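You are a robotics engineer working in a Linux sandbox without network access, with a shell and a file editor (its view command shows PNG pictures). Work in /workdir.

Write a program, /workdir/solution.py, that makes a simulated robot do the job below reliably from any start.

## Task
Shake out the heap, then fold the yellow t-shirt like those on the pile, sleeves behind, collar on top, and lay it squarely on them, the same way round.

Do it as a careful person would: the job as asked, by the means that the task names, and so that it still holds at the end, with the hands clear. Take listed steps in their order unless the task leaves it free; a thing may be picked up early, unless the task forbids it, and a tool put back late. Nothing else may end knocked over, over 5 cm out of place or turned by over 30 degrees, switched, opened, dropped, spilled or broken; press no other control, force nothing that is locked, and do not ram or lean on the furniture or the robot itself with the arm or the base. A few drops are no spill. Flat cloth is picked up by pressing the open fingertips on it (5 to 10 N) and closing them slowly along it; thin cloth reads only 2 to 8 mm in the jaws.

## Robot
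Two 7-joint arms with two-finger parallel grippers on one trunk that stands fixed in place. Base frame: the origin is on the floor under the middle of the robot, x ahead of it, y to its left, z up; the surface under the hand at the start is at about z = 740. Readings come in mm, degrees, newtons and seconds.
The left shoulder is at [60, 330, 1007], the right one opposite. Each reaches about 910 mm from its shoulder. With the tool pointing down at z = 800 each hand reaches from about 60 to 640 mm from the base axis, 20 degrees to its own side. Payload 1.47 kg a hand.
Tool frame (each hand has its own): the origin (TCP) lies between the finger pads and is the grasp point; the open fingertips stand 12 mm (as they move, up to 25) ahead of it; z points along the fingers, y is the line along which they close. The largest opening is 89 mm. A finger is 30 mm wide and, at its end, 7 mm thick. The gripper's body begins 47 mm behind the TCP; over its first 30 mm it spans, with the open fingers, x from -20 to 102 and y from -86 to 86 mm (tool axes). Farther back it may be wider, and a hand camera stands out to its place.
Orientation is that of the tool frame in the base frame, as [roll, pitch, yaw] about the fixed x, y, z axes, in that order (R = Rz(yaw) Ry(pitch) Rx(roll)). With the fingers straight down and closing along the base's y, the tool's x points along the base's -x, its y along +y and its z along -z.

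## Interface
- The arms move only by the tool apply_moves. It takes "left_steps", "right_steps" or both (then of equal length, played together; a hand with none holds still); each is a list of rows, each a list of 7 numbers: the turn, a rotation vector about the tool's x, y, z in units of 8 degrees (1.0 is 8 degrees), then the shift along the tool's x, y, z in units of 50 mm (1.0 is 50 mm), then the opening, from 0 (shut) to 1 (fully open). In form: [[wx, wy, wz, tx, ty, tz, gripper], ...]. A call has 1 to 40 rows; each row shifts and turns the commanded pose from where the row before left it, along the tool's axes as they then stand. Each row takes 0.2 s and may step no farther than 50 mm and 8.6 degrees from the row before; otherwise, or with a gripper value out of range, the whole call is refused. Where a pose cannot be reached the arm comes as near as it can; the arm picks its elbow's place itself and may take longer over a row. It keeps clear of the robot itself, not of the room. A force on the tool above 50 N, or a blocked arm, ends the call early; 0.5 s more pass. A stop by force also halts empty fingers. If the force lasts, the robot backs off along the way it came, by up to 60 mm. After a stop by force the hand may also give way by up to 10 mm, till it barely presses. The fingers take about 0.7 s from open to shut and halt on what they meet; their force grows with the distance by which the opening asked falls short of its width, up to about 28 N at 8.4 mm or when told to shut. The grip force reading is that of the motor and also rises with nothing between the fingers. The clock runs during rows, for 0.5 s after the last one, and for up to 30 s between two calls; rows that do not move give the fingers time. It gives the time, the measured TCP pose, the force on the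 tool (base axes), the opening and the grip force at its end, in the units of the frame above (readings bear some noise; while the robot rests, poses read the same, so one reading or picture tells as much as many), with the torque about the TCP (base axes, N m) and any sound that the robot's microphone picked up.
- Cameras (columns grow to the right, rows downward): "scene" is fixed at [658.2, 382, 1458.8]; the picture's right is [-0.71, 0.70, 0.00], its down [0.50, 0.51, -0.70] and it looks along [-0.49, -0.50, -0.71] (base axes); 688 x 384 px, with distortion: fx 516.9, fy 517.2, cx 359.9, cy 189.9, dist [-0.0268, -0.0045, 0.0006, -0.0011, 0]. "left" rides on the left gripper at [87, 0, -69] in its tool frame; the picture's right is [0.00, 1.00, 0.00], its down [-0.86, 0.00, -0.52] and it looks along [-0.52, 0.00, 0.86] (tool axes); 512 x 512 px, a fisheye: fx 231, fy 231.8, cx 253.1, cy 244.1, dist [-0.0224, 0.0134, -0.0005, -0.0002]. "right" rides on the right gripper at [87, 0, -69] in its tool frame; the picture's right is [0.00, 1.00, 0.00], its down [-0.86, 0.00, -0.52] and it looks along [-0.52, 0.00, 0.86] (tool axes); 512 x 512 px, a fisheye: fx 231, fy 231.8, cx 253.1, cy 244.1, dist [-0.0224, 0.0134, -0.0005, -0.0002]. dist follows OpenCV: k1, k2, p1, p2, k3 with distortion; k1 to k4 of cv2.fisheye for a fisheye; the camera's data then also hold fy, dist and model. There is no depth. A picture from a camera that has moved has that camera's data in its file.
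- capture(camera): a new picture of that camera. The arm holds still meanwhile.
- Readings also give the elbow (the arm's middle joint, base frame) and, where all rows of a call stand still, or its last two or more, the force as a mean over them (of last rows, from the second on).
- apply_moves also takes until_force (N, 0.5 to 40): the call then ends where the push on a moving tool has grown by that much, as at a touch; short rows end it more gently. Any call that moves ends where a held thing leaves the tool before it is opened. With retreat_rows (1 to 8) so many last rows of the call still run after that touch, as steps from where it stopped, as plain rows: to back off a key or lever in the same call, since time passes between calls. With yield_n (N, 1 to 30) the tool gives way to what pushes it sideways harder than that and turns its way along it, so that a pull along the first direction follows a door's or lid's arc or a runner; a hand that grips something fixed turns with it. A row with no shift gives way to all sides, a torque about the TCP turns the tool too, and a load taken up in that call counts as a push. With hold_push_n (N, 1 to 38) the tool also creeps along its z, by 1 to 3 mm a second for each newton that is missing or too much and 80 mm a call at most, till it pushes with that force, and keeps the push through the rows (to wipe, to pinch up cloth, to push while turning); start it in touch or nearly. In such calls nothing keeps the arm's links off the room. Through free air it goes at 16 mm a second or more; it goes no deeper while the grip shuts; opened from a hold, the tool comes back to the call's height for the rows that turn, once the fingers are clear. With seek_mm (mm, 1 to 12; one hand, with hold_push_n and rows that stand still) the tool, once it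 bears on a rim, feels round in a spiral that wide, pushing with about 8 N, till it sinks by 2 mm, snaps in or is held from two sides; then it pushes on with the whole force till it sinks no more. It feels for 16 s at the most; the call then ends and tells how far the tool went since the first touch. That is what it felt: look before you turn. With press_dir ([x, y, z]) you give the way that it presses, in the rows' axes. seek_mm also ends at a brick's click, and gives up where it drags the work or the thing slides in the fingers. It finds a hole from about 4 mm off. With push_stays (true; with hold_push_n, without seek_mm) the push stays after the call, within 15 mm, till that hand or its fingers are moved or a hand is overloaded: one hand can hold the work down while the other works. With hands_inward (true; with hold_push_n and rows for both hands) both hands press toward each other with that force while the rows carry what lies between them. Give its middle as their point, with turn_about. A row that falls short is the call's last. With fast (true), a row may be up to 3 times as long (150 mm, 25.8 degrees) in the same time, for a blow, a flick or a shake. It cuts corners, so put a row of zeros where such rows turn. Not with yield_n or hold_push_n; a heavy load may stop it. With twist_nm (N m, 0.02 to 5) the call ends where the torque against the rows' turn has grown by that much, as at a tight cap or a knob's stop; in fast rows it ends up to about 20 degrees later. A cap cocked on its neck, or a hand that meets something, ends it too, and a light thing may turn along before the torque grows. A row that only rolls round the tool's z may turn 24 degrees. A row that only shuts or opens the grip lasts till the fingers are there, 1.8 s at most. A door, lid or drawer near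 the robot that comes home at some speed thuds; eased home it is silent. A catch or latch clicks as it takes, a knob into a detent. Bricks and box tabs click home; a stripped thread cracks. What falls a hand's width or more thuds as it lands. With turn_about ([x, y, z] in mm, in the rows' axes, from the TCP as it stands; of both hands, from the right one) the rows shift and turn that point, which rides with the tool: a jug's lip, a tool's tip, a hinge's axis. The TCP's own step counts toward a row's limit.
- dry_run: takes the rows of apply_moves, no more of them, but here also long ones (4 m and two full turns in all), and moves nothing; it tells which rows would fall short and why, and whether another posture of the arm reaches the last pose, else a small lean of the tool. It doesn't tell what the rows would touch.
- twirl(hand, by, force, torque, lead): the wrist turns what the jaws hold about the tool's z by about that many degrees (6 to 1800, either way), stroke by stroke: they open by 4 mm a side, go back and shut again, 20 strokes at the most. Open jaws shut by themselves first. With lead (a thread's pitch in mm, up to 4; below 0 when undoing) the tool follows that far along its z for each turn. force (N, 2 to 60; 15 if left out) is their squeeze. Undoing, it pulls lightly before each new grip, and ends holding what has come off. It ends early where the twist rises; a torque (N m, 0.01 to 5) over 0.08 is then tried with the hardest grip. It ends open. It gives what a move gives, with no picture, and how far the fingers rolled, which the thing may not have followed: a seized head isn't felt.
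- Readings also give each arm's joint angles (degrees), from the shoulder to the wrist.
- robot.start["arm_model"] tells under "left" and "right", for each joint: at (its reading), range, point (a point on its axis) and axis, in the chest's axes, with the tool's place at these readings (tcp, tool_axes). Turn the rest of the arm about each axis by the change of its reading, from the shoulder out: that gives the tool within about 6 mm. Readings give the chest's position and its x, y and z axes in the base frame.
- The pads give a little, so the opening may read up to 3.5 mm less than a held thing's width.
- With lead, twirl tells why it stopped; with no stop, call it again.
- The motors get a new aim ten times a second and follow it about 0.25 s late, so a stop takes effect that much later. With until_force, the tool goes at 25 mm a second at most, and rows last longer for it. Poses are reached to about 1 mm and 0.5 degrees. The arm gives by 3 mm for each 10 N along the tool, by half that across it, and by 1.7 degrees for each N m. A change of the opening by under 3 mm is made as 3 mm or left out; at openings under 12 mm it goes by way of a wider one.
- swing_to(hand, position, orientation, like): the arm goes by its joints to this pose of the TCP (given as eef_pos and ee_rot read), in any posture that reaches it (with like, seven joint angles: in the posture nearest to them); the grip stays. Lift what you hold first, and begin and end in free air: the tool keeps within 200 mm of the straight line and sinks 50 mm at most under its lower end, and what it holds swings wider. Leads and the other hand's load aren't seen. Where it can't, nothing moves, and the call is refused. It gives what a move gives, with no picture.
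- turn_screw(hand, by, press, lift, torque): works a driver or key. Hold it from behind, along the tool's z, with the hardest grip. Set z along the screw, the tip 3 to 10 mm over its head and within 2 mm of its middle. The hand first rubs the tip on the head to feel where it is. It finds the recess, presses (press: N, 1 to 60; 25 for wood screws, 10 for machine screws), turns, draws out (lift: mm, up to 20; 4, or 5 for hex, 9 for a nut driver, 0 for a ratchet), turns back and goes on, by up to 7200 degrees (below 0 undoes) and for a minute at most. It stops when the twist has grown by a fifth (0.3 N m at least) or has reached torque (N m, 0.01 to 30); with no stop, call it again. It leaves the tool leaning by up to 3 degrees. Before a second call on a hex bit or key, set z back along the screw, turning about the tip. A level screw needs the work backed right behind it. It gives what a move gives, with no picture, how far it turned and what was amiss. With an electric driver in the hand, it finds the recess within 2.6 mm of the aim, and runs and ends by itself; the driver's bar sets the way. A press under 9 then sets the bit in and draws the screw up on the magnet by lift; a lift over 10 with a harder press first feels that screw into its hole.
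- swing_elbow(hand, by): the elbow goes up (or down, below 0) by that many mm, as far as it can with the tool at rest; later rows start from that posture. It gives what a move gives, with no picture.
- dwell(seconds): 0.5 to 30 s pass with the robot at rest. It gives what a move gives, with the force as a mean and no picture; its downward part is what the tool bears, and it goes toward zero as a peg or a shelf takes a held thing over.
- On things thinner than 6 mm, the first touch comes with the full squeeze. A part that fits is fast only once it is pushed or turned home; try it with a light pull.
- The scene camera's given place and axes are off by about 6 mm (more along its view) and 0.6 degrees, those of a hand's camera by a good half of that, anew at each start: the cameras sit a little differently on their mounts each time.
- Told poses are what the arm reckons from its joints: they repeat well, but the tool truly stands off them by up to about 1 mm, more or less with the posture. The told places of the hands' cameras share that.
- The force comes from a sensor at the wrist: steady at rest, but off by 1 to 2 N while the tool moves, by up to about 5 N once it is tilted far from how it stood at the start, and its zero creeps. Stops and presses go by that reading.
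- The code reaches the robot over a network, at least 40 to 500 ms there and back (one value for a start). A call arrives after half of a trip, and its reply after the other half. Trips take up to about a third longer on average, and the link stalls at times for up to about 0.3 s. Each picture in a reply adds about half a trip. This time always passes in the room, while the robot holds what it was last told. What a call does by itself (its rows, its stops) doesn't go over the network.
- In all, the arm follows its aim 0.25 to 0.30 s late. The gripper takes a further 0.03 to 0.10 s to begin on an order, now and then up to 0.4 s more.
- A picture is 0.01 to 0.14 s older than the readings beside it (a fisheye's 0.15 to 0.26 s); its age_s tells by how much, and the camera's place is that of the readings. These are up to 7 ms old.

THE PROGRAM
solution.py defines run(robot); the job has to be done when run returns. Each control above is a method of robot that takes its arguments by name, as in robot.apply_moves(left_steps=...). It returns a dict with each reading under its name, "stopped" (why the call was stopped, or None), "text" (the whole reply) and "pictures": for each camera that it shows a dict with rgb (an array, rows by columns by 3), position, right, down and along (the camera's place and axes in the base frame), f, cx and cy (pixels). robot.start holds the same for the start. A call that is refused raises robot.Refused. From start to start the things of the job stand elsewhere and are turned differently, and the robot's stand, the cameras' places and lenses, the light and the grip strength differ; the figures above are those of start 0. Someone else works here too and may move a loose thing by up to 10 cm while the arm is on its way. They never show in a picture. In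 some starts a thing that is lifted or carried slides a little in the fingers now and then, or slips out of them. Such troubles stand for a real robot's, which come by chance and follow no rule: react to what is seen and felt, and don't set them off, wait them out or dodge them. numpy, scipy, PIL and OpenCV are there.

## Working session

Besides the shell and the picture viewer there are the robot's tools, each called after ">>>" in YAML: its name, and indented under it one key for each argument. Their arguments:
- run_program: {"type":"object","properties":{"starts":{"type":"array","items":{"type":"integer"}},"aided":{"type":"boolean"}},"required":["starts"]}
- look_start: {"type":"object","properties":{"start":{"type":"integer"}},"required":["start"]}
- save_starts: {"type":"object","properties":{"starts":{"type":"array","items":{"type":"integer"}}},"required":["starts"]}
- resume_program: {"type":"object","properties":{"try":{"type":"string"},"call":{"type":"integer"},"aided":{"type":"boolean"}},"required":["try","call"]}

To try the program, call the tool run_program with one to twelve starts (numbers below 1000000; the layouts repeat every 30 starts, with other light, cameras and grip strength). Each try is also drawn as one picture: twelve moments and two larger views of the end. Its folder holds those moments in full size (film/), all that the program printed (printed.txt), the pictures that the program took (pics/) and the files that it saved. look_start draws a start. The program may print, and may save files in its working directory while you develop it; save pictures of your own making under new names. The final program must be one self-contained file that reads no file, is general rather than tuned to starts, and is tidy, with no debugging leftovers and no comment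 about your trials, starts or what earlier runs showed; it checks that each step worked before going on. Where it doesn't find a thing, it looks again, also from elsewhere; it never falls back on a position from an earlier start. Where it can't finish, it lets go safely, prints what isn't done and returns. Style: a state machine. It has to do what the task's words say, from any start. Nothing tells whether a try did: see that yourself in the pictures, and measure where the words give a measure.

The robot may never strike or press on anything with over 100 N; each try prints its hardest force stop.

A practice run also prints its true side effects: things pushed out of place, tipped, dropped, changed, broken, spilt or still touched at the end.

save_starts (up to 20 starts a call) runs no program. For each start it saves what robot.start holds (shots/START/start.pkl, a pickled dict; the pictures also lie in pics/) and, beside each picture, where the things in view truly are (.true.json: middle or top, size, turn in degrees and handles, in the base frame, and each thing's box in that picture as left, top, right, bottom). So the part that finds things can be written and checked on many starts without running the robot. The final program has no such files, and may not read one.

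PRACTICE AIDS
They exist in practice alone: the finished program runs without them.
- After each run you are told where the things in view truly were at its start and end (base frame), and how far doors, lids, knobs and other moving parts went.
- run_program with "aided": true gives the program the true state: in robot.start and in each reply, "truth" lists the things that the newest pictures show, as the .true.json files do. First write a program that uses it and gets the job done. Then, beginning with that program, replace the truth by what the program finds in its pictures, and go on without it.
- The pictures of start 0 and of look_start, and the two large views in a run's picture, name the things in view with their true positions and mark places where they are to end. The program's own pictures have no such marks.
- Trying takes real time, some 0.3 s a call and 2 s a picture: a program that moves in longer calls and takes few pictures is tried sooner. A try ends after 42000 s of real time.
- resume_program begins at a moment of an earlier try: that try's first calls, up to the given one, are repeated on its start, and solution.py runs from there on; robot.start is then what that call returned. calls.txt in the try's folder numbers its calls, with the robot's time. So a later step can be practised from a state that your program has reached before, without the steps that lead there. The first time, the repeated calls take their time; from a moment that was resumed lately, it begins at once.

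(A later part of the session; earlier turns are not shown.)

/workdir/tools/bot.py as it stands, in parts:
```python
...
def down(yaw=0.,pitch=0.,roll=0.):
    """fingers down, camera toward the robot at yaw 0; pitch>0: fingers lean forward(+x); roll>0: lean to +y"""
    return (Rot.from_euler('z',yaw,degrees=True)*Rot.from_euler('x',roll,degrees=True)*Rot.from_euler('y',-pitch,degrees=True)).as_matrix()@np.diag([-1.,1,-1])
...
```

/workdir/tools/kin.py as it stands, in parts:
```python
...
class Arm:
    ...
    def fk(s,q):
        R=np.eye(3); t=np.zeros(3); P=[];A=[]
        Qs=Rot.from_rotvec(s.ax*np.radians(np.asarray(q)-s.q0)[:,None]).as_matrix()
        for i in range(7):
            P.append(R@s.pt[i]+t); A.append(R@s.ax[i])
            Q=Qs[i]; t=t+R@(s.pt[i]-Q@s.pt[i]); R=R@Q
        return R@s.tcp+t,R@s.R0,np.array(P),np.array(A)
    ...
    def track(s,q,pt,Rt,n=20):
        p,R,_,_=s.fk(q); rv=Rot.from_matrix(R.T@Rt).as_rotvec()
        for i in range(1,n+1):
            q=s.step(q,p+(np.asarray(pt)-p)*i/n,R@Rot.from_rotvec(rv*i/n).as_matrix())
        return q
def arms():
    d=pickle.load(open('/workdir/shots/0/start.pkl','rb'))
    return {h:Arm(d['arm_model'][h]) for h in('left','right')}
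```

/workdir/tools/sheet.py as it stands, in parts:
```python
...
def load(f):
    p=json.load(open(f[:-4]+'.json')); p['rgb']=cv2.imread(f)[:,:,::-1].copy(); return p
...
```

View /workdir/tmp/a.png

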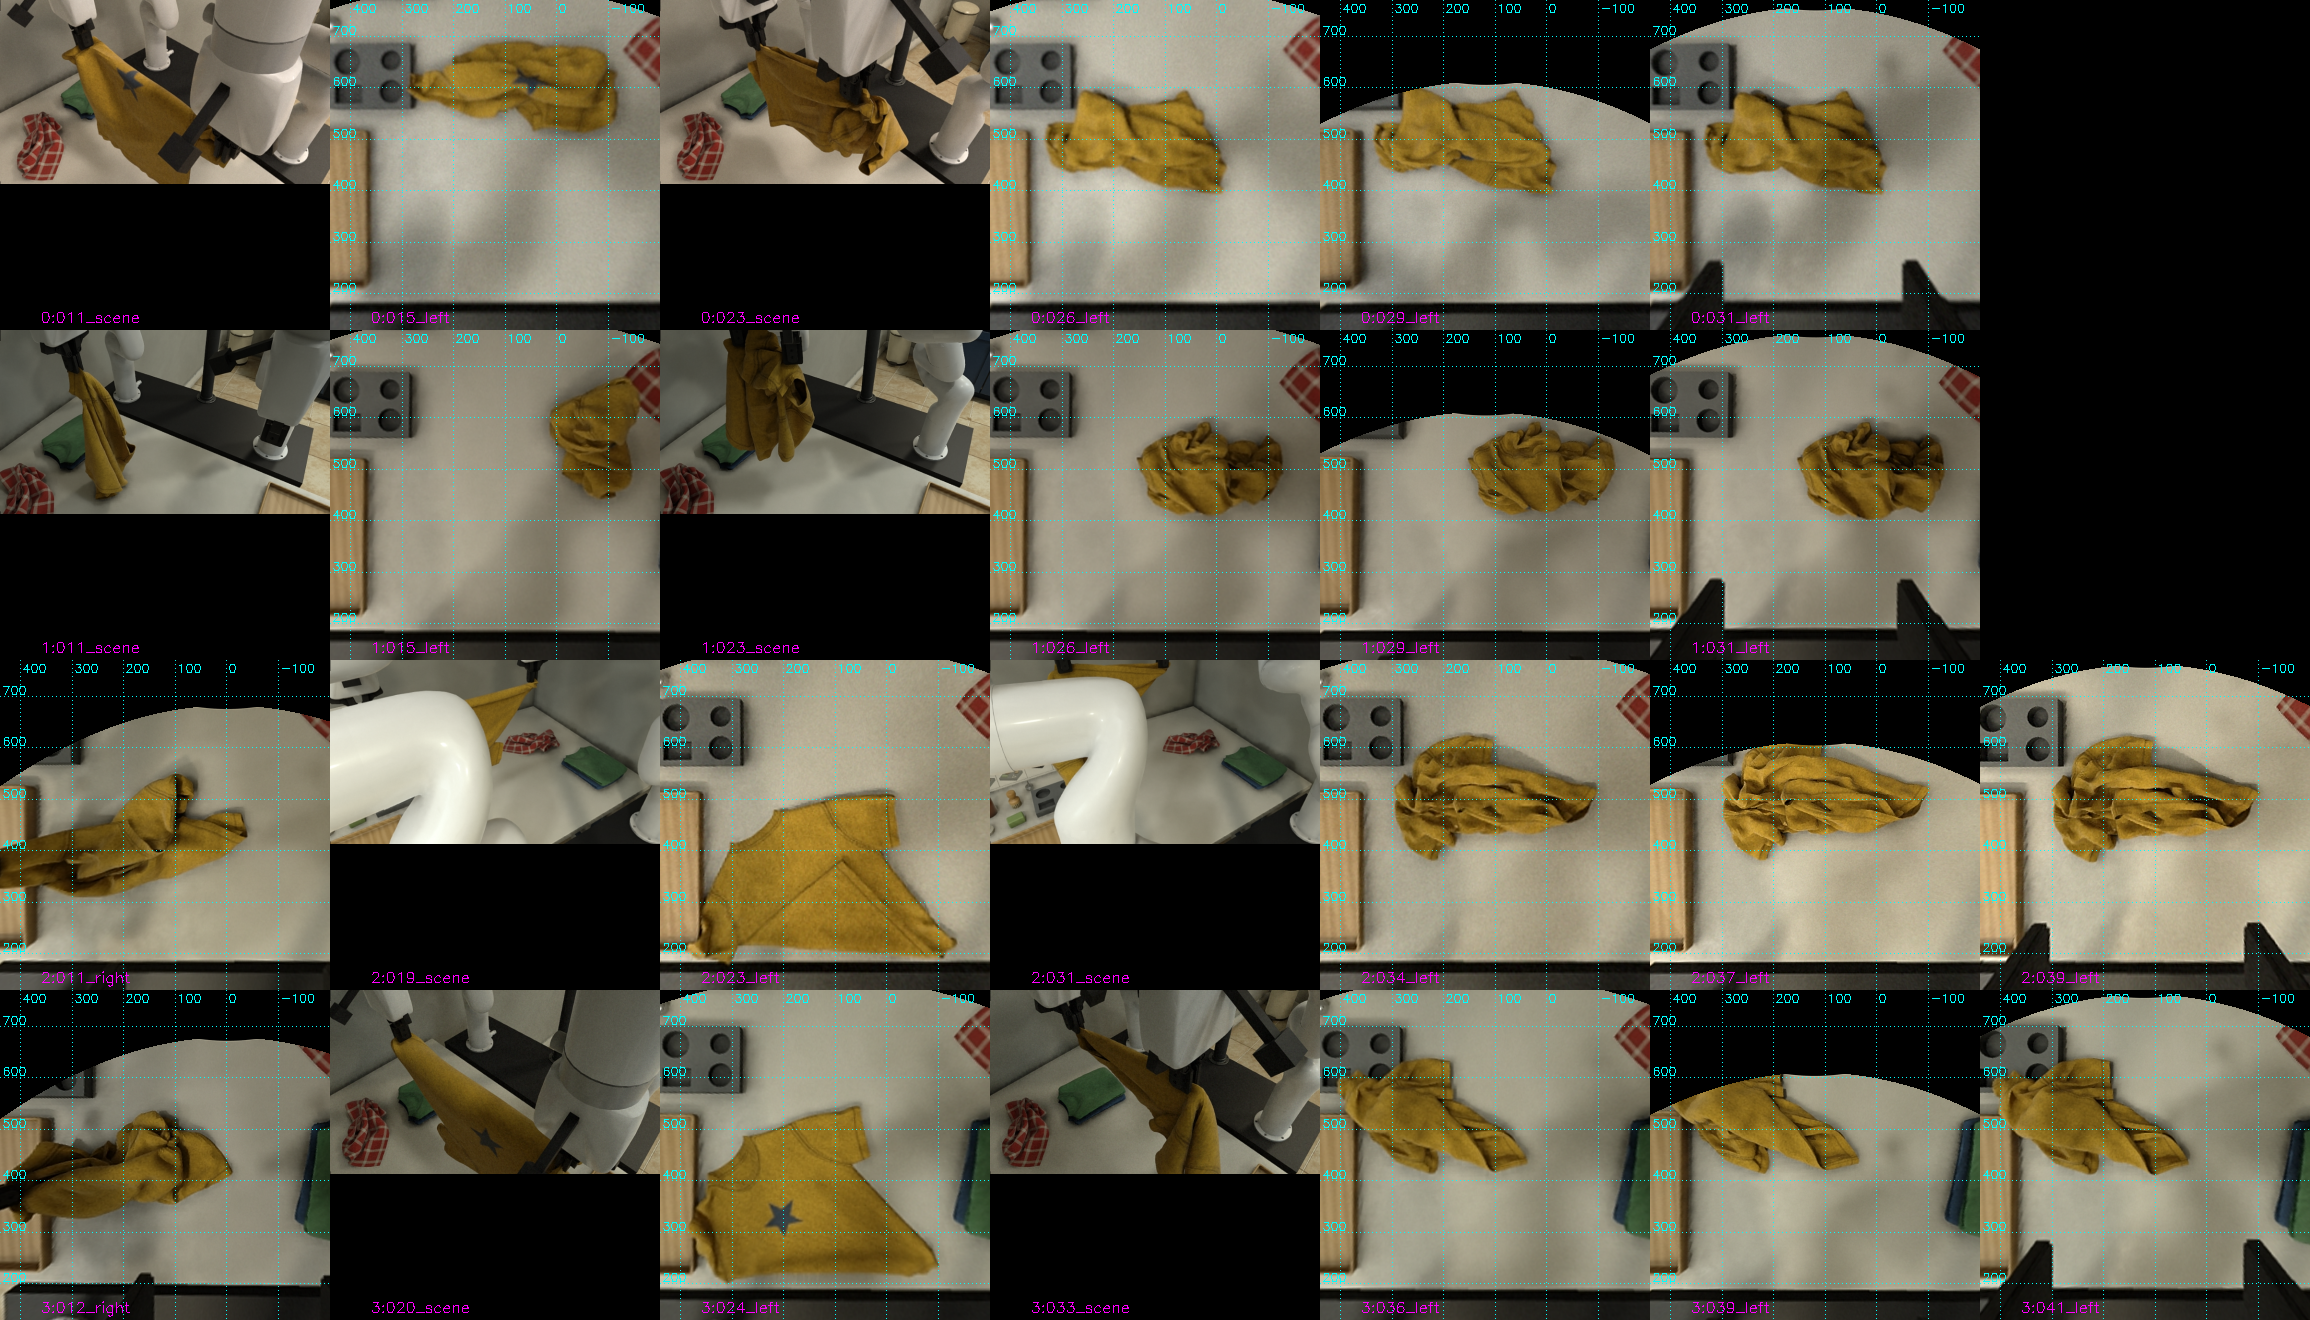

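```bash
cd /workdir; cat > tmp/reach.py <<'E'
import sys,json,glob; sys.path.insert(0,'tools')
from kin import *; from bot import down
A=arms()
np.set_printoptions(precision=1,suppress=True,linewidth=150)
for h in A:
    p,R,P,ax=A[h].fk([0,0,0,0,0,0,0]); print(h,p,'\n',np.c_[P,ax,A[h].rng])
q=A['left'].track([20,-10,0,110,0,80,0],np.array([430,200,800.]),down(180)); p,R,P,ax=A['left'].fk(q); print(q,'\n',np.c_[P,ax])
piles=[]
for s in range(30):
    for f in glob.glob(f'shots/{s}/pics/*.true.json'):
        t=json.load(open(f)); t=t if isinstance(t,list) else t.get('things',t)
        g=[x for x in t if 'green t' in x['name']]
        if g: piles.append((s,*g[0]['centre'][:2],g[0]['yaw']+90)); break
json.dump(piles,open('tmp/piles.json','w'))
for s,x,y,hd in piles:
    a=np.array([np.cos(np.radians(hd)),np.sin(np.radians(hd))]); l=np.array([-a[1],a[0]]); c=np.array([x,y])
    far=c+75*a+72*l; near=c-95*a+72*l
    print(s,c,hd,'far',far,round(np.linalg.norm(far-[60,330])),'near',round(np.linalg.norm(near-[60,330])), 'right far',c+75*a-72*l,'leftmost',round(max((c+i*114*a+94*l)[1] for i in(-1,1))))
E
python tmp/reach.py
```

```text
left [ -40.9  330.  1889.2] 
 [[  60.   330.  1007.     0.     0.    -1.  -175.   175. ]
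 [  60.   330.  1007.     0.     1.     0.  -116.   118. ]
 [  60.   330.  1300.    -0.    -0.    -1.  -175.   175. ]
 [ 112.5  329.9 1300.     0.     1.    -0.    -3.   181. ]
 [  35.   330.  1642.5   -0.     0.    -1.  -175.   175. ]
 [  35.   330.  1642.5    0.     1.    -0.   -95.   178. ]
 [ -41.   330.  1739.4   -0.    -0.    -1.  -175.   175. ]]
right [ -41.  -330.  1889.3] 
 [[  60.  -330.  1007.     0.     0.     1.  -175.   175. ]
 [  60.  -330.  1007.    -0.     1.     0.  -116.   118. ]
 [  60.  -330.  1300.    -0.     0.     1.  -175.   175. ]
 [ 112.5 -330.  1300.    -0.     1.     0.    -3.   181. ]
 [  35.  -330.1 1642.5   -0.    -0.     1.  -175.   175. ]
 [  35.  -330.1 1642.5   -0.     1.     0.   -95.   178. ]
 [ -41.  -330.  1739.5   -0.    -0.     1.  -175.   175. ]]
[ 18.5   3.3   0.8 144.8  -0.1  31.9  19.4] 
 [[  60.   330.  1007.     0.     0.    -1. ]
 [  60.   330.  1007.     0.3    0.9    0. ]
 [  76.   324.6 1299.5   -0.1    0.    -1. ]
 [ 125.4  307.2 1296.5    0.3    0.9   -0. ]
 [ 358.3  225.3 1046.8   -0.5    0.2    0.8]
 [ 358.3  225.3 1046.8    0.3    0.9   -0. ]
 [ 430.   200.   949.8   -0.    -0.     1. ]]
0 [ 388. -350.] 12.0 far [ 446.4 -264. ] 709 near 667 right far [ 476.3 -404.8] leftmost -234
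1 [ 393. -307.] -6.0 far [ 475.1 -243.2] 708 near 608 right far [ 460.1 -386.4] leftmost -202
2 [ 371. -393.] 6.0 far [ 438.1 -313.6] 746 near 694 right far [ 453.1 -456.8] leftmost -288
3 [ 401. -233.] -9.0 far [ 486.3 -173.6] 660 near 543 right far [ 463.8 -315.8] leftmost -122
4 [ 388. -230.] 19.0 far [ 435.5 -137.5] 600 near 565 right far [ 482.4 -273.7] leftmost -104
5 [ 364. -243.] -16.0 far [ 455.9 -194.5] 657 near 531 right far [ 416.2 -332.9] leftmost -121
6 [ 401. -277.] -12.0 far [ 489.3 -222.2] 699 near 580 right far [ 459.4 -363. ] leftmost -161
7 [ 339. -279.] 8.0 far [ 403.2 -197.3] 629 near 578 right far [ 423.3 -339.9] leftmost -170
8 [ 352. -363.] -9.0 far [ 437.3 -303.6] 737 near 642 right far [ 414.8 -445.8] leftmost -252
9 [ 385. -245.] 13.0 far [ 441.9 -158. ] 620 near 569 right far [ 474.3 -298.3] leftmost -128
10 [ 361. -394.] -3.0 far [ 439.7 -326. ] 758 near 680 right far [ 432.1 -469.8] leftmost -294
11 [ 392. -305.] 5.0 far [ 460.4 -226.7] 686 near 617 right far [ 473.  -370.2] leftmost -201
12 [ 370. -237.] -14.0 far [ 460.2 -185.3] 652 near 529 right far [ 425.4 -325. ] leftmost -118
13 [ 397. -242.] -30.0 far [ 498.  -217.1] 701 near 546 right far [ 426.  -341.9] leftmost -104
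14 [ 379. -296.] -12.0 far [ 467.3 -241.2] 702 near 588 right far [ 437.4 -382. ] leftmost -180
15 [ 398. -346.] 9.0 far [ 460.8 -263.2] 716 near 662 right far [ 483.3 -405.4] leftmost -235
16 [ 395. -367.] 9.0 far [ 457.8 -284.2] 732 near 681 right far [ 480.3 -426.4] leftmost -256
17 [ 371. -333.] 21.0 far [ 415.2 -238.9] 671 near 660 right far [ 466.8 -373.3] leftmost -204
18 [ 359. -386.] 1.0 far [ 432.7 -312.7] 743 near 677 right far [ 435.2 -456.7] leftmost -290
19 [ 371. -354.] -17.0 far [ 463.8 -307.1] 754 near 635 right far [ 421.7 -444.8] leftmost -231
20 [ 351. -287.] -8.0 far [ 435.3 -226.1] 671 near 571 right far [ 415.2 -368.7] leftmost -178
21 [ 393. -358.] 22.0 far [ 435.6 -263.1] 702 near 692 right far [ 489.5 -396.7] leftmost -228
22 [ 385. -344.] 23.0 far [ 425.9 -248.4] 684 near 678 right far [ 482.2 -381. ] leftmost -213
23 [ 384. -230.] 4.0 far [ 453.8 -152.9] 623 near 543 right far [ 463.8 -296.6] leftmost -128
24 [ 398. -311.] -18.0 far [ 491.6 -265.7] 736 near 607 right far [ 447.1 -402.7] leftmost -186
25 [ 393. -301.] 32.0 far [ 418.4 -200.2] 640 near 656 right far [ 494.8 -322.3] leftmost -161
26 [ 364. -285.] -22.0 far [ 460.5 -246.3] 702 near 567 right far [ 406.6 -379.9] leftmost -155
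27 [ 343. -223.] -11.0 far [ 430.4 -166.6] 620 near 507 right far [ 402.9 -308. ] leftmost -109
28 [ 409. -247.] 5.0 far [ 477.4 -168.7] 650 near 570 right far [ 490.  -312.2] leftmost -143
29 [ 404. -318.] 17.0 far [ 454.7 -227.2] 683 near 650 right far [ 496.8 -364.9] leftmost -195
```

```bash
cd /workdir; mkdir -p src; cat > src/vision.py <<'E'
import cv2
import numpy as np
from scipy import ndimage

TABLE = 740.0
PILE_TOP = TABLE + 42

# Outline of the flat shirt: u runs across it, v from the collar down to the hem.
NECK, SHOULDER, SLEEVE, CUFF, ARMPIT, HEM = np.array(
    [(51, 0), (133, 45), (255, 112), (204, 193), (168, 183), (168, 420)], float)
HALF_OUTLINE = np.array([(0, 20), (28, 15), NECK, SHOULDER, SLEEVE, CUFF, ARMPIT, HEM])
OUTLINE = np.vstack([HALF_OUTLINE, HALF_OUTLINE[:0:-1] * (-1, 1)])
STAR = np.array([0.0, 165.0])


def unit(v):
    v = np.asarray(v, float)
    return v / max(np.linalg.norm(v), 1e-9)


def heading(v):
    return np.degrees(np.arctan2(v[1], v[0]))


def toward(degrees):
    return np.array([np.cos(np.radians(degrees)), np.sin(np.radians(degrees))])


def left_of(v):
    return np.array([-v[1], v[0]])


def along(polygon, spacing):
    """Evenly spaced points round a closed polygon."""
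    ring = np.vstack([polygon, polygon[:1]])
    run = np.r_[0, np.cumsum(np.linalg.norm(np.diff(ring, axis=0), axis=1))]
    at = np.arange(0, run[-1], spacing)
    return np.stack([np.interp(at, run, ring[:, k]) for k in (0, 1)], 1)


class Field:
    """Signed distance in mm to the edge of a region, negative inside it."""

    def __init__(self, mask, origin, cell):
        inside = ndimage.distance_transform_edt(mask)
        outside = ndimage.distance_transform_edt(~mask)
        self.values = np.where(mask, 0.5 - inside, outside - 0.5) * cell
        self.origin, self.cell = np.asarray(origin, float), cell

    def __call__(self, points):
        index = (np.asarray(points, float) - self.origin) / self.cell
        flat = ndimage.map_coordinates(self.values, index.reshape(-1, 2).T, order=1, mode='nearest')
        return flat.reshape(index.shape[:-1])


def outline_field():
    origin = np.array([-420, -200])
    mask = np.zeros((840, 840), np.uint8)
    cv2.fillPoly(mask, [np.round(OUTLINE - origin)[:, ::-1].astype(np.int32)], 1)
    return Field(mask > 0, origin, 1.0)


class View:
    """A hand camera's picture, redrawn as a map of a level plane and balanced on the table's colour."""
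    ORIGIN = np.array([110.0, -560.0])
    CELL = 2.0
    SHAPE = (350, 530)

    def __init__(self, picture, height=TABLE + 2):
        self.xy = np.moveaxis(np.indices(self.SHAPE), 0, -1) * self.CELL + self.ORIGIN
        rays = np.dstack([self.xy, np.full(self.SHAPE, height)]) - picture['position']
        x, y, z = (rays @ np.asarray(picture[k]) for k in ('right', 'down', 'along'))
        radius = np.hypot(x, y) + 1e-9
        angle = np.arctan2(radius, z)
        bent = angle * np.polyval(np.r_[picture['dist'][3::-1], 1], angle ** 2)
        column = (picture['cx'] + picture['f'] * bent * x / radius).astype(np.float32)
        row = (picture['cy'] + picture['fy'] * bent * y / radius).astype(np.float32)
        rgb = cv2.GaussianBlur(np.asarray(picture['rgb'], np.float32), (0, 0), 0.6)
        rgb = cv2.remap(rgb, column, row, cv2.INTER_LINEAR)
        self.seen = (angle < 1.05) & (self.xy[..., 0] > 130)
        table = rgb[self.seen & (self.xy[..., 0] > 200) & (self.xy[..., 1] > -490) & (self.xy[..., 1] < 350)]
        low, high = np.percentile(table[:, 2], [65, 92])
        self.rgb = rgb / np.median(table[(table[:, 2] >= low) & (table[:, 2] <= high)], axis=0)

    def region(self, mask, least):
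        """The largest patch of the mask, if it covers so many square mm."""
        mask = ndimage.binary_opening(mask & self.seen, iterations=2)
        mask = ndimage.binary_closing(mask, iterations=2)
        labels, count = ndimage.label(mask)
        if not count:
            return None
        mask = ndimage.binary_fill_holes(labels == 1 + np.argmax(np.bincount(labels.ravel())[1:]))
        return Region(self, mask) if mask.sum() * self.CELL ** 2 >= least else None

    def shirt(self):
        r, g, b = np.moveaxis(self.rgb, -1, 0)
        yellow = (np.minimum(r, g) - b) / (np.maximum(r, g) + 0.03)
        return self.region((yellow > 0.29) & (g < r) & (b < 0.52 * r), 8000)

    def green(self):
        r, g, b = np.moveaxis(self.rgb, -1, 0)
        return self.region((g > 1.2 * r) & (g > 1.15 * b) & (g > 0.12), 20000)


class Region:
    """A patch of a view."""

    def __init__(self, view, mask):
        self.view, self.mask = view, mask
        self.points = view.xy[mask]
        self.area = len(self.points) * view.CELL ** 2
        self.centre = self.points.mean(0)
        self.distance = Field(mask, view.ORIGIN, view.CELL)
        ring = max(cv2.findContours(mask.astype(np.uint8), cv2.RETR_EXTERNAL, cv2.CHAIN_APPROX_NONE)[0], key=len)
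        self.edge = along(ring[:, 0, ::-1] * view.CELL + view.ORIGIN, 4)

    def near(self, point, radius):
        return self.points[np.linalg.norm(self.points - point, axis=1) < radius]

    def corner(self, point, outward, radius=35):
        """The tip near a point that stands out farthest, and the way from it into the cloth."""
        near = self.near(point, radius)
        if len(near) < 10:
            return None
        lead = near @ outward
        tip = near[lead > lead.max() - 3].mean(0)
        return tip, unit(self.near(tip, 45).mean(0) - tip)


class Layout:
    """The flat shirt's outline, fitted to a patch of which a part may be folded away."""
    FIELD = outline_field()
    SAMPLES = along(OUTLINE, 5)

    def __init__(self, region, origin, angle):
        self.region = region
        self.place(np.r_[origin, angle])
        for scale in (14, 9, 6, 4):
            for _ in range(4):
                self.refine(scale)
        gaps = self.FIELD(self.local(region.edge))
        self.score = self.merit(gaps, 5).sum() * 4
        self.gaps = region.distance(self.world(self.SAMPLES))

    @staticmethod
    def merit(gaps, scale):
        return np.exp(-0.5 * (gaps / scale) ** 2) - np.clip((gaps - 2 * scale) / 15, 0, 2)

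    @classmethod
    def fit(cls, region):
        cell, found = 6.0, []
        edge = np.zeros((130, 130), np.float32)
        corner = region.centre - 65 * cell
        np.add.at(edge, tuple(np.clip(np.round((region.edge - corner) / cell).astype(int), 0, 129).T), 1)
        grid = (np.moveaxis(np.indices((131, 131)), 0, -1) - 65) * cell
        middle = np.array([0, HEM[1] / 2])
        for angle in range(0, 360, 5):
            axes = np.array([toward(angle), left_of(toward(angle))])
            kernel = cls.merit(cls.FIELD(grid @ axes.T + middle), 8).astype(np.float32)
            score = cv2.filter2D(edge, -1, kernel, borderType=cv2.BORDER_CONSTANT)[35:95, 35:95]
            best = np.array(np.unravel_index(score.argmax(), score.shape)) + 35
            found.append((score.max(), corner + best * cell - middle @ axes, angle))
        found.sort(key=lambda f: -f[0])
        return max((cls(region, origin, angle) for _, origin, angle in found[:8]), key=lambda f: f.score)

    def place(self, pose):
        self.pose, self.origin = pose, pose[:2]
        self.across = toward(pose[2])
        self.down = left_of(self.across)

    def world(self, uv):
        return self.origin + np.asarray(uv, float) @ np.array([self.across, self.down])

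    def local(self, xy):
        return (np.asarray(xy, float) - self.origin) @ np.array([self.across, self.down]).T

    def refine(self, scale):
        uv = self.local(self.region.edge)
        gap = self.FIELD(uv)
        slope = np.stack([self.FIELD(uv + d) - self.FIELD(uv - d) for d in 2 * np.eye(2)], 1) / 4
        normal = slope @ np.array([self.across, self.down])
        arm = self.region.edge - self.origin
        rate = np.c_[normal, np.radians(arm[:, 0] * normal[:, 1] - arm[:, 1] * normal[:, 0])]
        weighted = rate.T / (1 + (gap / scale) ** 2) ** 2
        self.place(self.pose + np.linalg.solve(weighted @ rate + 0.5 * np.eye(3), weighted @ gap))

    def match(self, side, start, end, tolerance=9):
        """The share of the outline between two of its corners, on one side, that the patch follows."""
        points = (start + np.linspace(0.04, 0.96, 24)[:, None] * (end - start)) * (side, 1)
        return np.mean(np.abs(self.region.distance(self.world(points))) < tolerance)

    def shows_star(self):
        view = self.region.view
        rgb = view.rgb[self.region.mask & (self.region.distance.values < -12)]
        return np.sum(rgb[:, 2] > 0.9 * rgb[:, 0]) * view.CELL ** 2


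class Stack:
    """The rectangle round a folded garment; 'ahead' points to its collar."""

    def __init__(self, region, ahead=None):
        centre, size, angle = cv2.minAreaRect(region.points.astype(np.float32))
        axis = toward(angle if size[0] > size[1] else angle + 90)
        if ahead is not None:
            axis = max((toward(angle + 90 * k) for k in range(4)), key=lambda a: a @ ahead)
        self.region, self.centre, self.ahead = region, np.array(centre), axis
        self.square_up()
        if ahead is None and self.notch(-1) > self.notch(1):
            self.ahead = -self.ahead

    def local(self, xy):
        return (xy - self.centre) @ np.array([self.ahead, left_of(self.ahead)]).T

    def world(self, ahead, left):
        return self.centre + ahead * self.ahead + left * left_of(self.ahead)

    def square_up(self):
        """Takes the turn from the two long sides and the size from the patch's extent."""
        edge = self.local(self.region.edge)
        sides = [edge[(np.abs(edge[:, 0]) < 70) & (edge[:, 1] * s > 0)] for s in (1, -1)]
        if min(map(len, sides)) > 10:
            slope = np.mean([np.polyfit(side[:, 0], side[:, 1], 1)[0] for side in sides])
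            self.ahead = unit(self.ahead + slope * left_of(self.ahead))
        low, high = np.percentile(self.local(self.region.edge), [3, 97], axis=0)
        self.centre = self.world(*(low + high) / 2)
        self.length, self.width = high - low + View.CELL

    def notch(self, end):
        """How much deeper the middle of one end lies than its flanks."""
        depth = [self.region.distance(self.world(end * (self.length / 2 + 5), left)) for left in (-55, 0, 55)]
        return depth[1] - (depth[0] + depth[2]) / 2
E
cat > tools/show.py <<'E'
import sys; sys.path.insert(0,'/workdir/src'); sys.path.insert(0,'/workdir/tools')
import numpy as np, cv2, json
def load(f):
    p=json.load(open(f[:-4]+'.json')); p['rgb']=cv2.imread(f)[:,:,::-1].copy(); return p
def draw(view,polys=(),pts=(),text='',box=(130,770,-200,440),size=480):
    im=np.clip(view.rgb*200,0,255).astype('u1')*view.seen[...,None]
    k=size/(box[1]-box[0]); W=int((box[3]-box[2])*k)
    def px(p): p=np.asarray(p,float); return np.stack([(box[3]-p[...,1])*k,(box[1]-p[...,0])*k],-1)
    c,r=np.meshgrid(np.arange(W),np.arange(size))
    X=box[1]-r/k; Y=box[3]-c/k
    im=cv2.remap(im,((Y-view.ORIGIN[1])/view.CELL).astype('f4'),((X-view.ORIGIN[0])/view.CELL).astype('f4'),cv2.INTER_CUBIC)
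    for x in range(200,800,100):
        r=int((box[1]-x)*k)
        if 0<=r<size: im[r,::8]=(0,255,255); cv2.putText(im,str(x),(2,r-2),0,.35,(0,255,255),1)
    for y in range(-500,500,100):
        c=int((box[3]-y)*k)
        if 0<=c<W: im[::8,c]=(0,255,255); cv2.putText(im,str(y),(c+2,10),0,.35,(0,255,255),1)
    for p,col in polys: cv2.polylines(im,[np.round(px(p)*8).astype('i4')],True,col,1,cv2.LINE_AA,3)
    for p,col in pts: cv2.circle(im,tuple(np.round(px(p)).astype(int).tolist()),3,col,-1)
    for i,t in enumerate(text.split('\n')[::-1]): cv2.putText(im,t,(30,size-6-14*i),0,.45,(255,0,255),1,cv2.LINE_AA)
    return im[:,:,::-1]
def sheet(ims,n,out='/workdir/tmp/a.png'):
    ims=list(ims); z=np.zeros_like(ims[0]); ims+=[z]*(-len(ims)%n)
    cv2.imwrite(out,np.vstack([np.hstack(ims[i:i+n]) for i in range(0,len(ims),n)]))
E
cat > tmp/t1.py <<'E'
import sys,time; sys.path.insert(0,'/workdir/tools')
from show import *; from vision import *
ims=[]
for f in ['006_start2/pics/023_left','006_start3/pics/024_left','006_start3/pics/036_left','006_start0/pics/026_left']:
    t=time.time(); v=View(load('runs/'+f+'.png')); r=v.shirt(); L=Layout.fit(r)
    print(f,round(time.time()-t,2),r.area,round(L.score),L.pose.round(1),L.shows_star(),[[round(L.match(s,a,b),1) for a,b in((NECK,SLEEVE),(SLEEVE,CUFF),(ARMPIT,HEM),(HEM,HEM*(0,1)))] for s in(1,-1)])
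    ims.append(draw(v,[(r.edge,(0,255,0)),(L.world(OUTLINE),(255,0,0))],size=700))
sheet(ims,2)
E
python tmp/t1.py
```

```text
006_start2/pics/023_left 0.72 105164.0 893 [448.1 260.4 126.9] 0.0 [[np.float64(0.8), np.float64(0.9), np.float64(0.0), np.float64(0.0)], [np.float64(1.0), np.float64(1.0), np.float64(1.0), np.float64(0.2)]]
006_start3/pics/024_left 0.71 101756.0 770 [447.7 318.4 133.5] 1336.0 [[np.float64(0.4), np.float64(0.0), np.float64(0.0), np.float64(0.0)], [np.float64(1.0), np.float64(1.0), np.float64(1.0), np.float64(0.3)]]
006_start3/pics/036_left 0.68 45056.0 310 [473.2 337.4 227.7] 0.0 [[np.float64(0.4), np.float64(0.4), np.float64(0.0), np.float64(0.0)], [np.float64(0.4), np.float64(0.0), np.float64(0.0), np.float64(0.0)]]
006_start0/pics/026_left 0.61 44276.0 353 [840.   93.5  80.3] 0.0 [[np.float64(0.0), np.float64(0.0), np.float64(0.4), np.float64(0.6)], [np.float64(0.0), np.float64(0.0), np.float64(0.3), np.float64(1.0)]]
```

View /workdir/tmp/a.png

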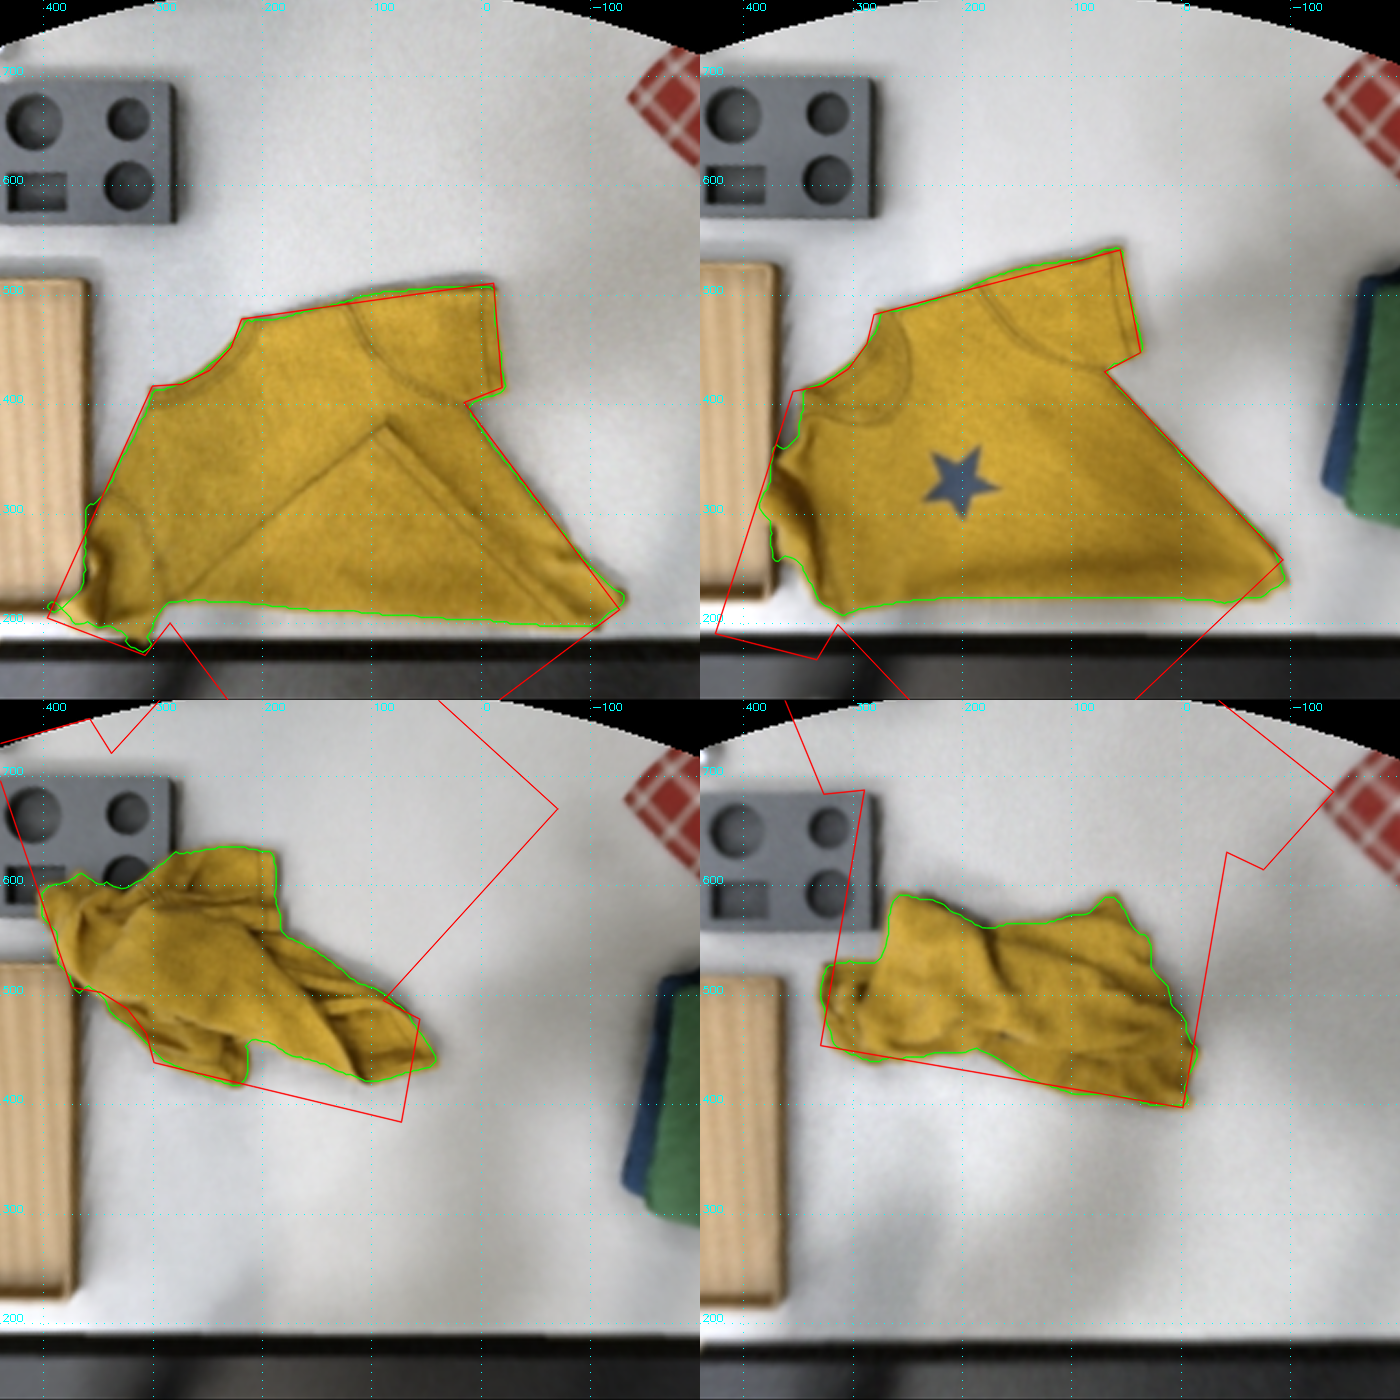

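```bash
cd /workdir; cat > tmp/t2.py <<'E'
import sys,time,pickle,glob; sys.path.insert(0,'/workdir/tools')
from show import *; from vision import *
piles={p[0]:p[1:] for p in json.load(open('tmp/piles.json'))}
ims=[]
for s in range(30):
    d=pickle.load(open(f'shots/{s}/start.pkl','rb'))
    out=[]
    for c in ('right',):
        v=View(d['pictures'][c],PILE_TOP-3); g=v.green()
        if g:
            S=Stack(g); out.append((np.round(S.centre-piles[s][:2]).tolist(),round(heading(S.ahead)-piles[s][2],1),round(S.length),round(S.width),round(float(S.notch(1))),round(float(S.notch(-1)))))
    print(s,d['left_eef_pos'],d['right_eef_pos'],np.round(d['left_ee_rot']),np.round(d['right_ee_rot']),out)
    if s<8:
        T=[x for f in glob.glob(f'shots/{s}/pics/*.true.json') for x in json.load(open(f)) if x['name'].startswith('yellow')][0]
        v=View(d['pictures']['left' if s%4<2 else 'right']); r=v.shirt()
        ims.append(draw(v,[(r.edge,(0,255,0))],[(p[:2],(255,0,0) if i>1 else (0,0,255)) for i,p in enumerate(T['own_corners'])],str(s),(240,560,-100,220),440))
sheet(ims,4)
E
python tmp/t2.py; ls runs/00[45]*/pics runs/006_start4/pics
```

```text
0 [385.9, 255.0, 1105.1] [372.6, -120.5, 1096.4] [-180.    0. -180.] [ 180.    0. -180.] [([1.0, -7.0], np.float64(1.8), 211, 176, 6, -2)]
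runs/004_start0/pics:
000_left.json
000_left.png
000_right.json
000_right.png
000_scene.json
000_scene.png
011_left.json
011_left.png
017_scene.json
017_scene.png
019_right.json
019_right.png

runs/005_start0/pics:
000_left.json
000_left.png
000_right.json
000_right.png
000_scene.json
000_scene.png
007_right.json
007_right.png
008_scene.json
008_scene.png
010_right.json
010_right.png

runs/005_start1/pics:
000_left.json
000_left.png
000_right.json
000_right.png
000_scene.json
000_scene.png
007_right.json
007_right.png
008_scene.json
008_scene.png
010_right.json
010_right.png
013_right.json
013_right.png

runs/005_start2/pics:
000_left.json
000_left.png
000_right.json
000_right.png
000_scene.json
000_scene.png
007_right.json
007_right.png
008_scene.json
008_scene.png
010_right.json
010_right.png
012_right.json
012_right.png

runs/006_start4/pics:
000_left.json
000_left.png
000_right.json
000_right.png
000_scene.json
000_scene.png
004_left.json
004_left.png
005_right.json
005_right.pngTraceback (most recent call last):
  File "/workdir/tmp/t2.py", line 14, in <module>
    T=[x for f in glob.glob(f'shots/{s}/pics/*.true.json') for x in json.load(open(f)) if x['name'].startswith('yellow')][0]
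                                                                                          ~^^^^^^^^
TypeError: string indices must be integers, not 'str'
```

View /workdir/tmp/a.png

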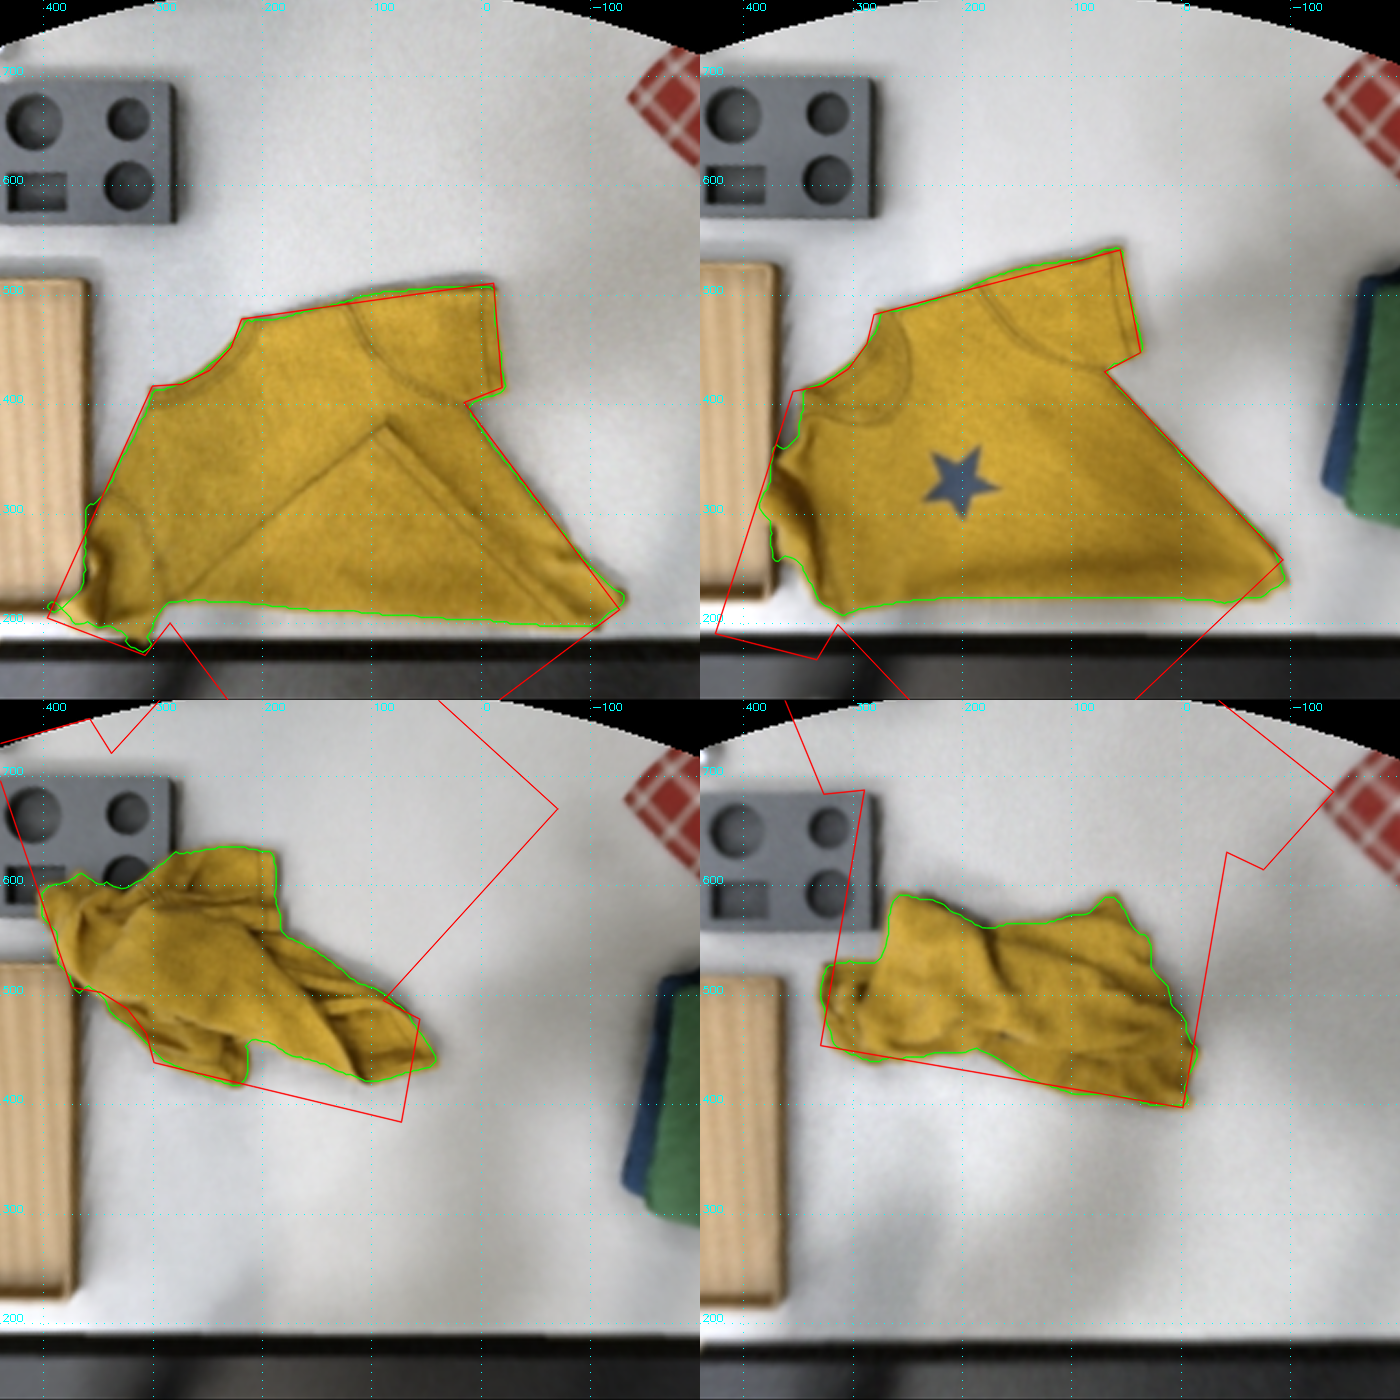

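```bash
cd /workdir; sed -i "s/for x in json.load(open(f)) if/for x in json.load(open(f))['things'] if/" tmp/t2.py; sed -i "s/round(heading(S.ahead)-piles\[s\]\[2\],1)/round(float(heading(S.ahead)-piles[s][2]),1)/" tmp/t2.py; python tmp/t2.py && echo OK
```

```text
0 [385.9, 255.0, 1105.1] [372.6, -120.5, 1096.4] [-180.    0. -180.] [ 180.    0. -180.] [([1.0, -7.0], 1.8, 211, 176, 6, -2)]
1 [437.3, 306.3, 1042.5] [453.1, -95.0, 1013.1] [180.   0. 180.] [-180.    0. -180.] [([-7.0, 2.0], 1.2, 206, 172, 5, -3)]
2 [414.3, 206.3, 1073.1] [441.7, -135.9, 1030.4] [-180.    0. -180.] [ 180.   -0. -180.] [([-4.0, 0.0], 1.9, 213, 177, 4, -3)]
3 [378.2, 266.6, 1106.7] [386.4, -65.6, 1086.1] [-180.    0. -180.] [-180.    0.  180.] [([-10.0, 12.0], 0.8, 203, 167, 5, -3)]
4 [495.6, 371.8, 1060.6] [384.5, -71.8, 1093.4] [-180.    0.  180.] [-180.    0. -180.] [([-5.0, 1.0], 2.0, 211, 176, 6, -2)]
5 [473.1, 349.2, 1014.0] [443.2, -135.1, 1051.7] [-180.    0.  180.] [-180.    0.  180.] [([-7.0, -2.0], 0.6, 213, 176, 8, -2)]
6 [388.4, 252.5, 1092.2] [451.2, -103.1, 1046.3] [-180.    0. -180.] [-180.    0. -180.] [([-4.0, 1.0], 1.2, 210, 174, 6, -2)]
7 [379.3, 264.9, 1101.5] [442.0, -137.9, 1007.2] [ 180.    0. -180.] [-180.    0.  180.] [([-2.0, -3.0], 1.4, 209, 173, 6, -3)]
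8 [398.6, 234.5, 1053.9] [381.2, -87.0, 1074.6] [-180.    0.  180.] [ 180.    0. -180.] [([-15.0, -6.0], 2.1, 213, 179, 7, -2)]
9 [479.0, 324.3, 1031.6] [382.5, -84.2, 1065.4] [-180.    0.  180.] [ 180.   -0. -180.] [([-6.0, -1.0], 1.4, 207, 172, 6, -3)]
10 [350.4, 174.3, 1096.7] [437.3, -152.2, 1022.0] [ 180.    0. -180.] [ 180.    0. -180.] [([-6.0, -1.0], 1.4, 214, 180, 5, -7)]
11 [397.1, 237.3, 1036.5] [451.0, -104.0, 1013.0] [-180.    0. -180.] [-180.    0.  180.] [([-1.0, -0.0], 1.2, 210, 175, 7, -1)]
12 [397.5, 236.8, 1056.1] [443.1, -132.6, 1045.2] [180.   0. 180.] [-180.    0. -180.] [([-6.0, -2.0], 1.4, 214, 177, 8, -3)]
13 [377.8, 267.2, 1090.6] [480.4, -123.7, 1036.0] [-180.   -0. -180.] [-180.    0.  180.] [([-5.0, -3.0], 1.7, 214, 176, 8, -3)]
14 [476.9, 278.5, 1029.6] [435.3, -157.1, 1036.9] [-180.    0. -180.] [-180.    0.  180.] [([4.0, 5.0], 1.2, 205, 170, 6, -3)]
15 [400.8, 233.2, 1065.1] [447.2, -121.3, 1035.2] [ 180.    0. -180.] [180.  -0. 180.] [([-2.0, 7.0], 1.8, 208, 173, 5, -2)]
16 [406.6, 222.6, 1098.8] [498.4, -93.9, 1007.3] [ 180.    0. -180.] [ 180.    0. -180.] [([4.0, 9.0], -4.3, 205, 183, -1, -1)]
17 [391.4, 246.8, 1095.0] [378.9, -99.1, 1094.2] [-180.    0. -180.] [-180.    0. -180.] [([-0.0, 3.0], 2.0, 211, 175, 5, -3)]
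18 [397.1, 238.4, 1093.2] [447.4, -118.6, 1014.0] [ 180.    0. -180.] [180.   0. 180.] [([8.0, 2.0], 0.2, 211, 177, 5, -12)]
19 [440.3, 302.3, 1017.3] [443.8, -131.2, 1025.6] [ 180.    0. -180.] [ 180.    0. -180.] [([3.0, 12.0], 1.2, 206, 171, 6, -2)]
20 [399.8, 232.1, 1082.6] [448.4, -115.6, 1035.6] [180.   0. 180.] [ 180.    0. -180.] [([-3.0, 1.0], 1.3, 212, 175, 6, -2)]
21 [391.7, 246.6, 1109.1] [485.6, -104.2, 1037.9] [-180.    0. -180.] [-180.    0.  180.] [([-2.0, -4.0], 1.6, 214, 178, 5, -3)]
22 [425.8, 322.0, 1003.6] [381.3, -85.9, 1093.1] [180.   0. 180.] [-180.   -0. -180.] [([-1.0, 2.0], 1.4, 209, 173, 4, -2)]
23 [458.3, 328.2, 1058.9] [384.0, -76.2, 1108.8] [ 180.    0. -180.] [-180.    0. -180.] [([-1.0, 6.0], 1.8, 206, 171, 7, -1)]
24 [464.2, 301.3, 1016.8] [382.7, -80.8, 1095.5] [ 180.    0. -180.] [ 180.    0. -180.] [([-2.0, 2.0], 1.8, 213, 175, 7, -3)]
25 [387.7, 253.3, 1057.1] [375.5, -110.9, 1089.2] [-180.    0.  180.] [-180.    0.  180.] [([-9.0, -0.0], 1.1, 211, 175, 4, -2)]
26 [382.3, 261.8, 1102.8] [377.5, -102.4, 1100.9] [-180.    0.  180.] [ 180.    0. -180.] [([-10.0, 4.0], 1.4, 210, 173, 6, -2)]
27 [447.9, 353.5, 1038.4] [379.9, -95.4, 1071.0] [-180.    0. -180.] [ 180.    0. -180.] [([-3.0, -0.0], 1.7, 211, 175, 7, -2)]
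28 [386.6, 253.7, 1098.5] [381.8, -86.0, 1081.8] [-180.    0.  180.] [ 180.    0. -180.] [([-3.0, -1.0], 1.7, 213, 176, 8, -3)]
29 [377.0, 268.3, 1069.4] [370.1, -128.0, 1095.7] [ 180.    0. -180.] [ 180.    0. -180.] [([-10.0, -1.0], 1.4, 211, 175, 6, -1)]
OK
```

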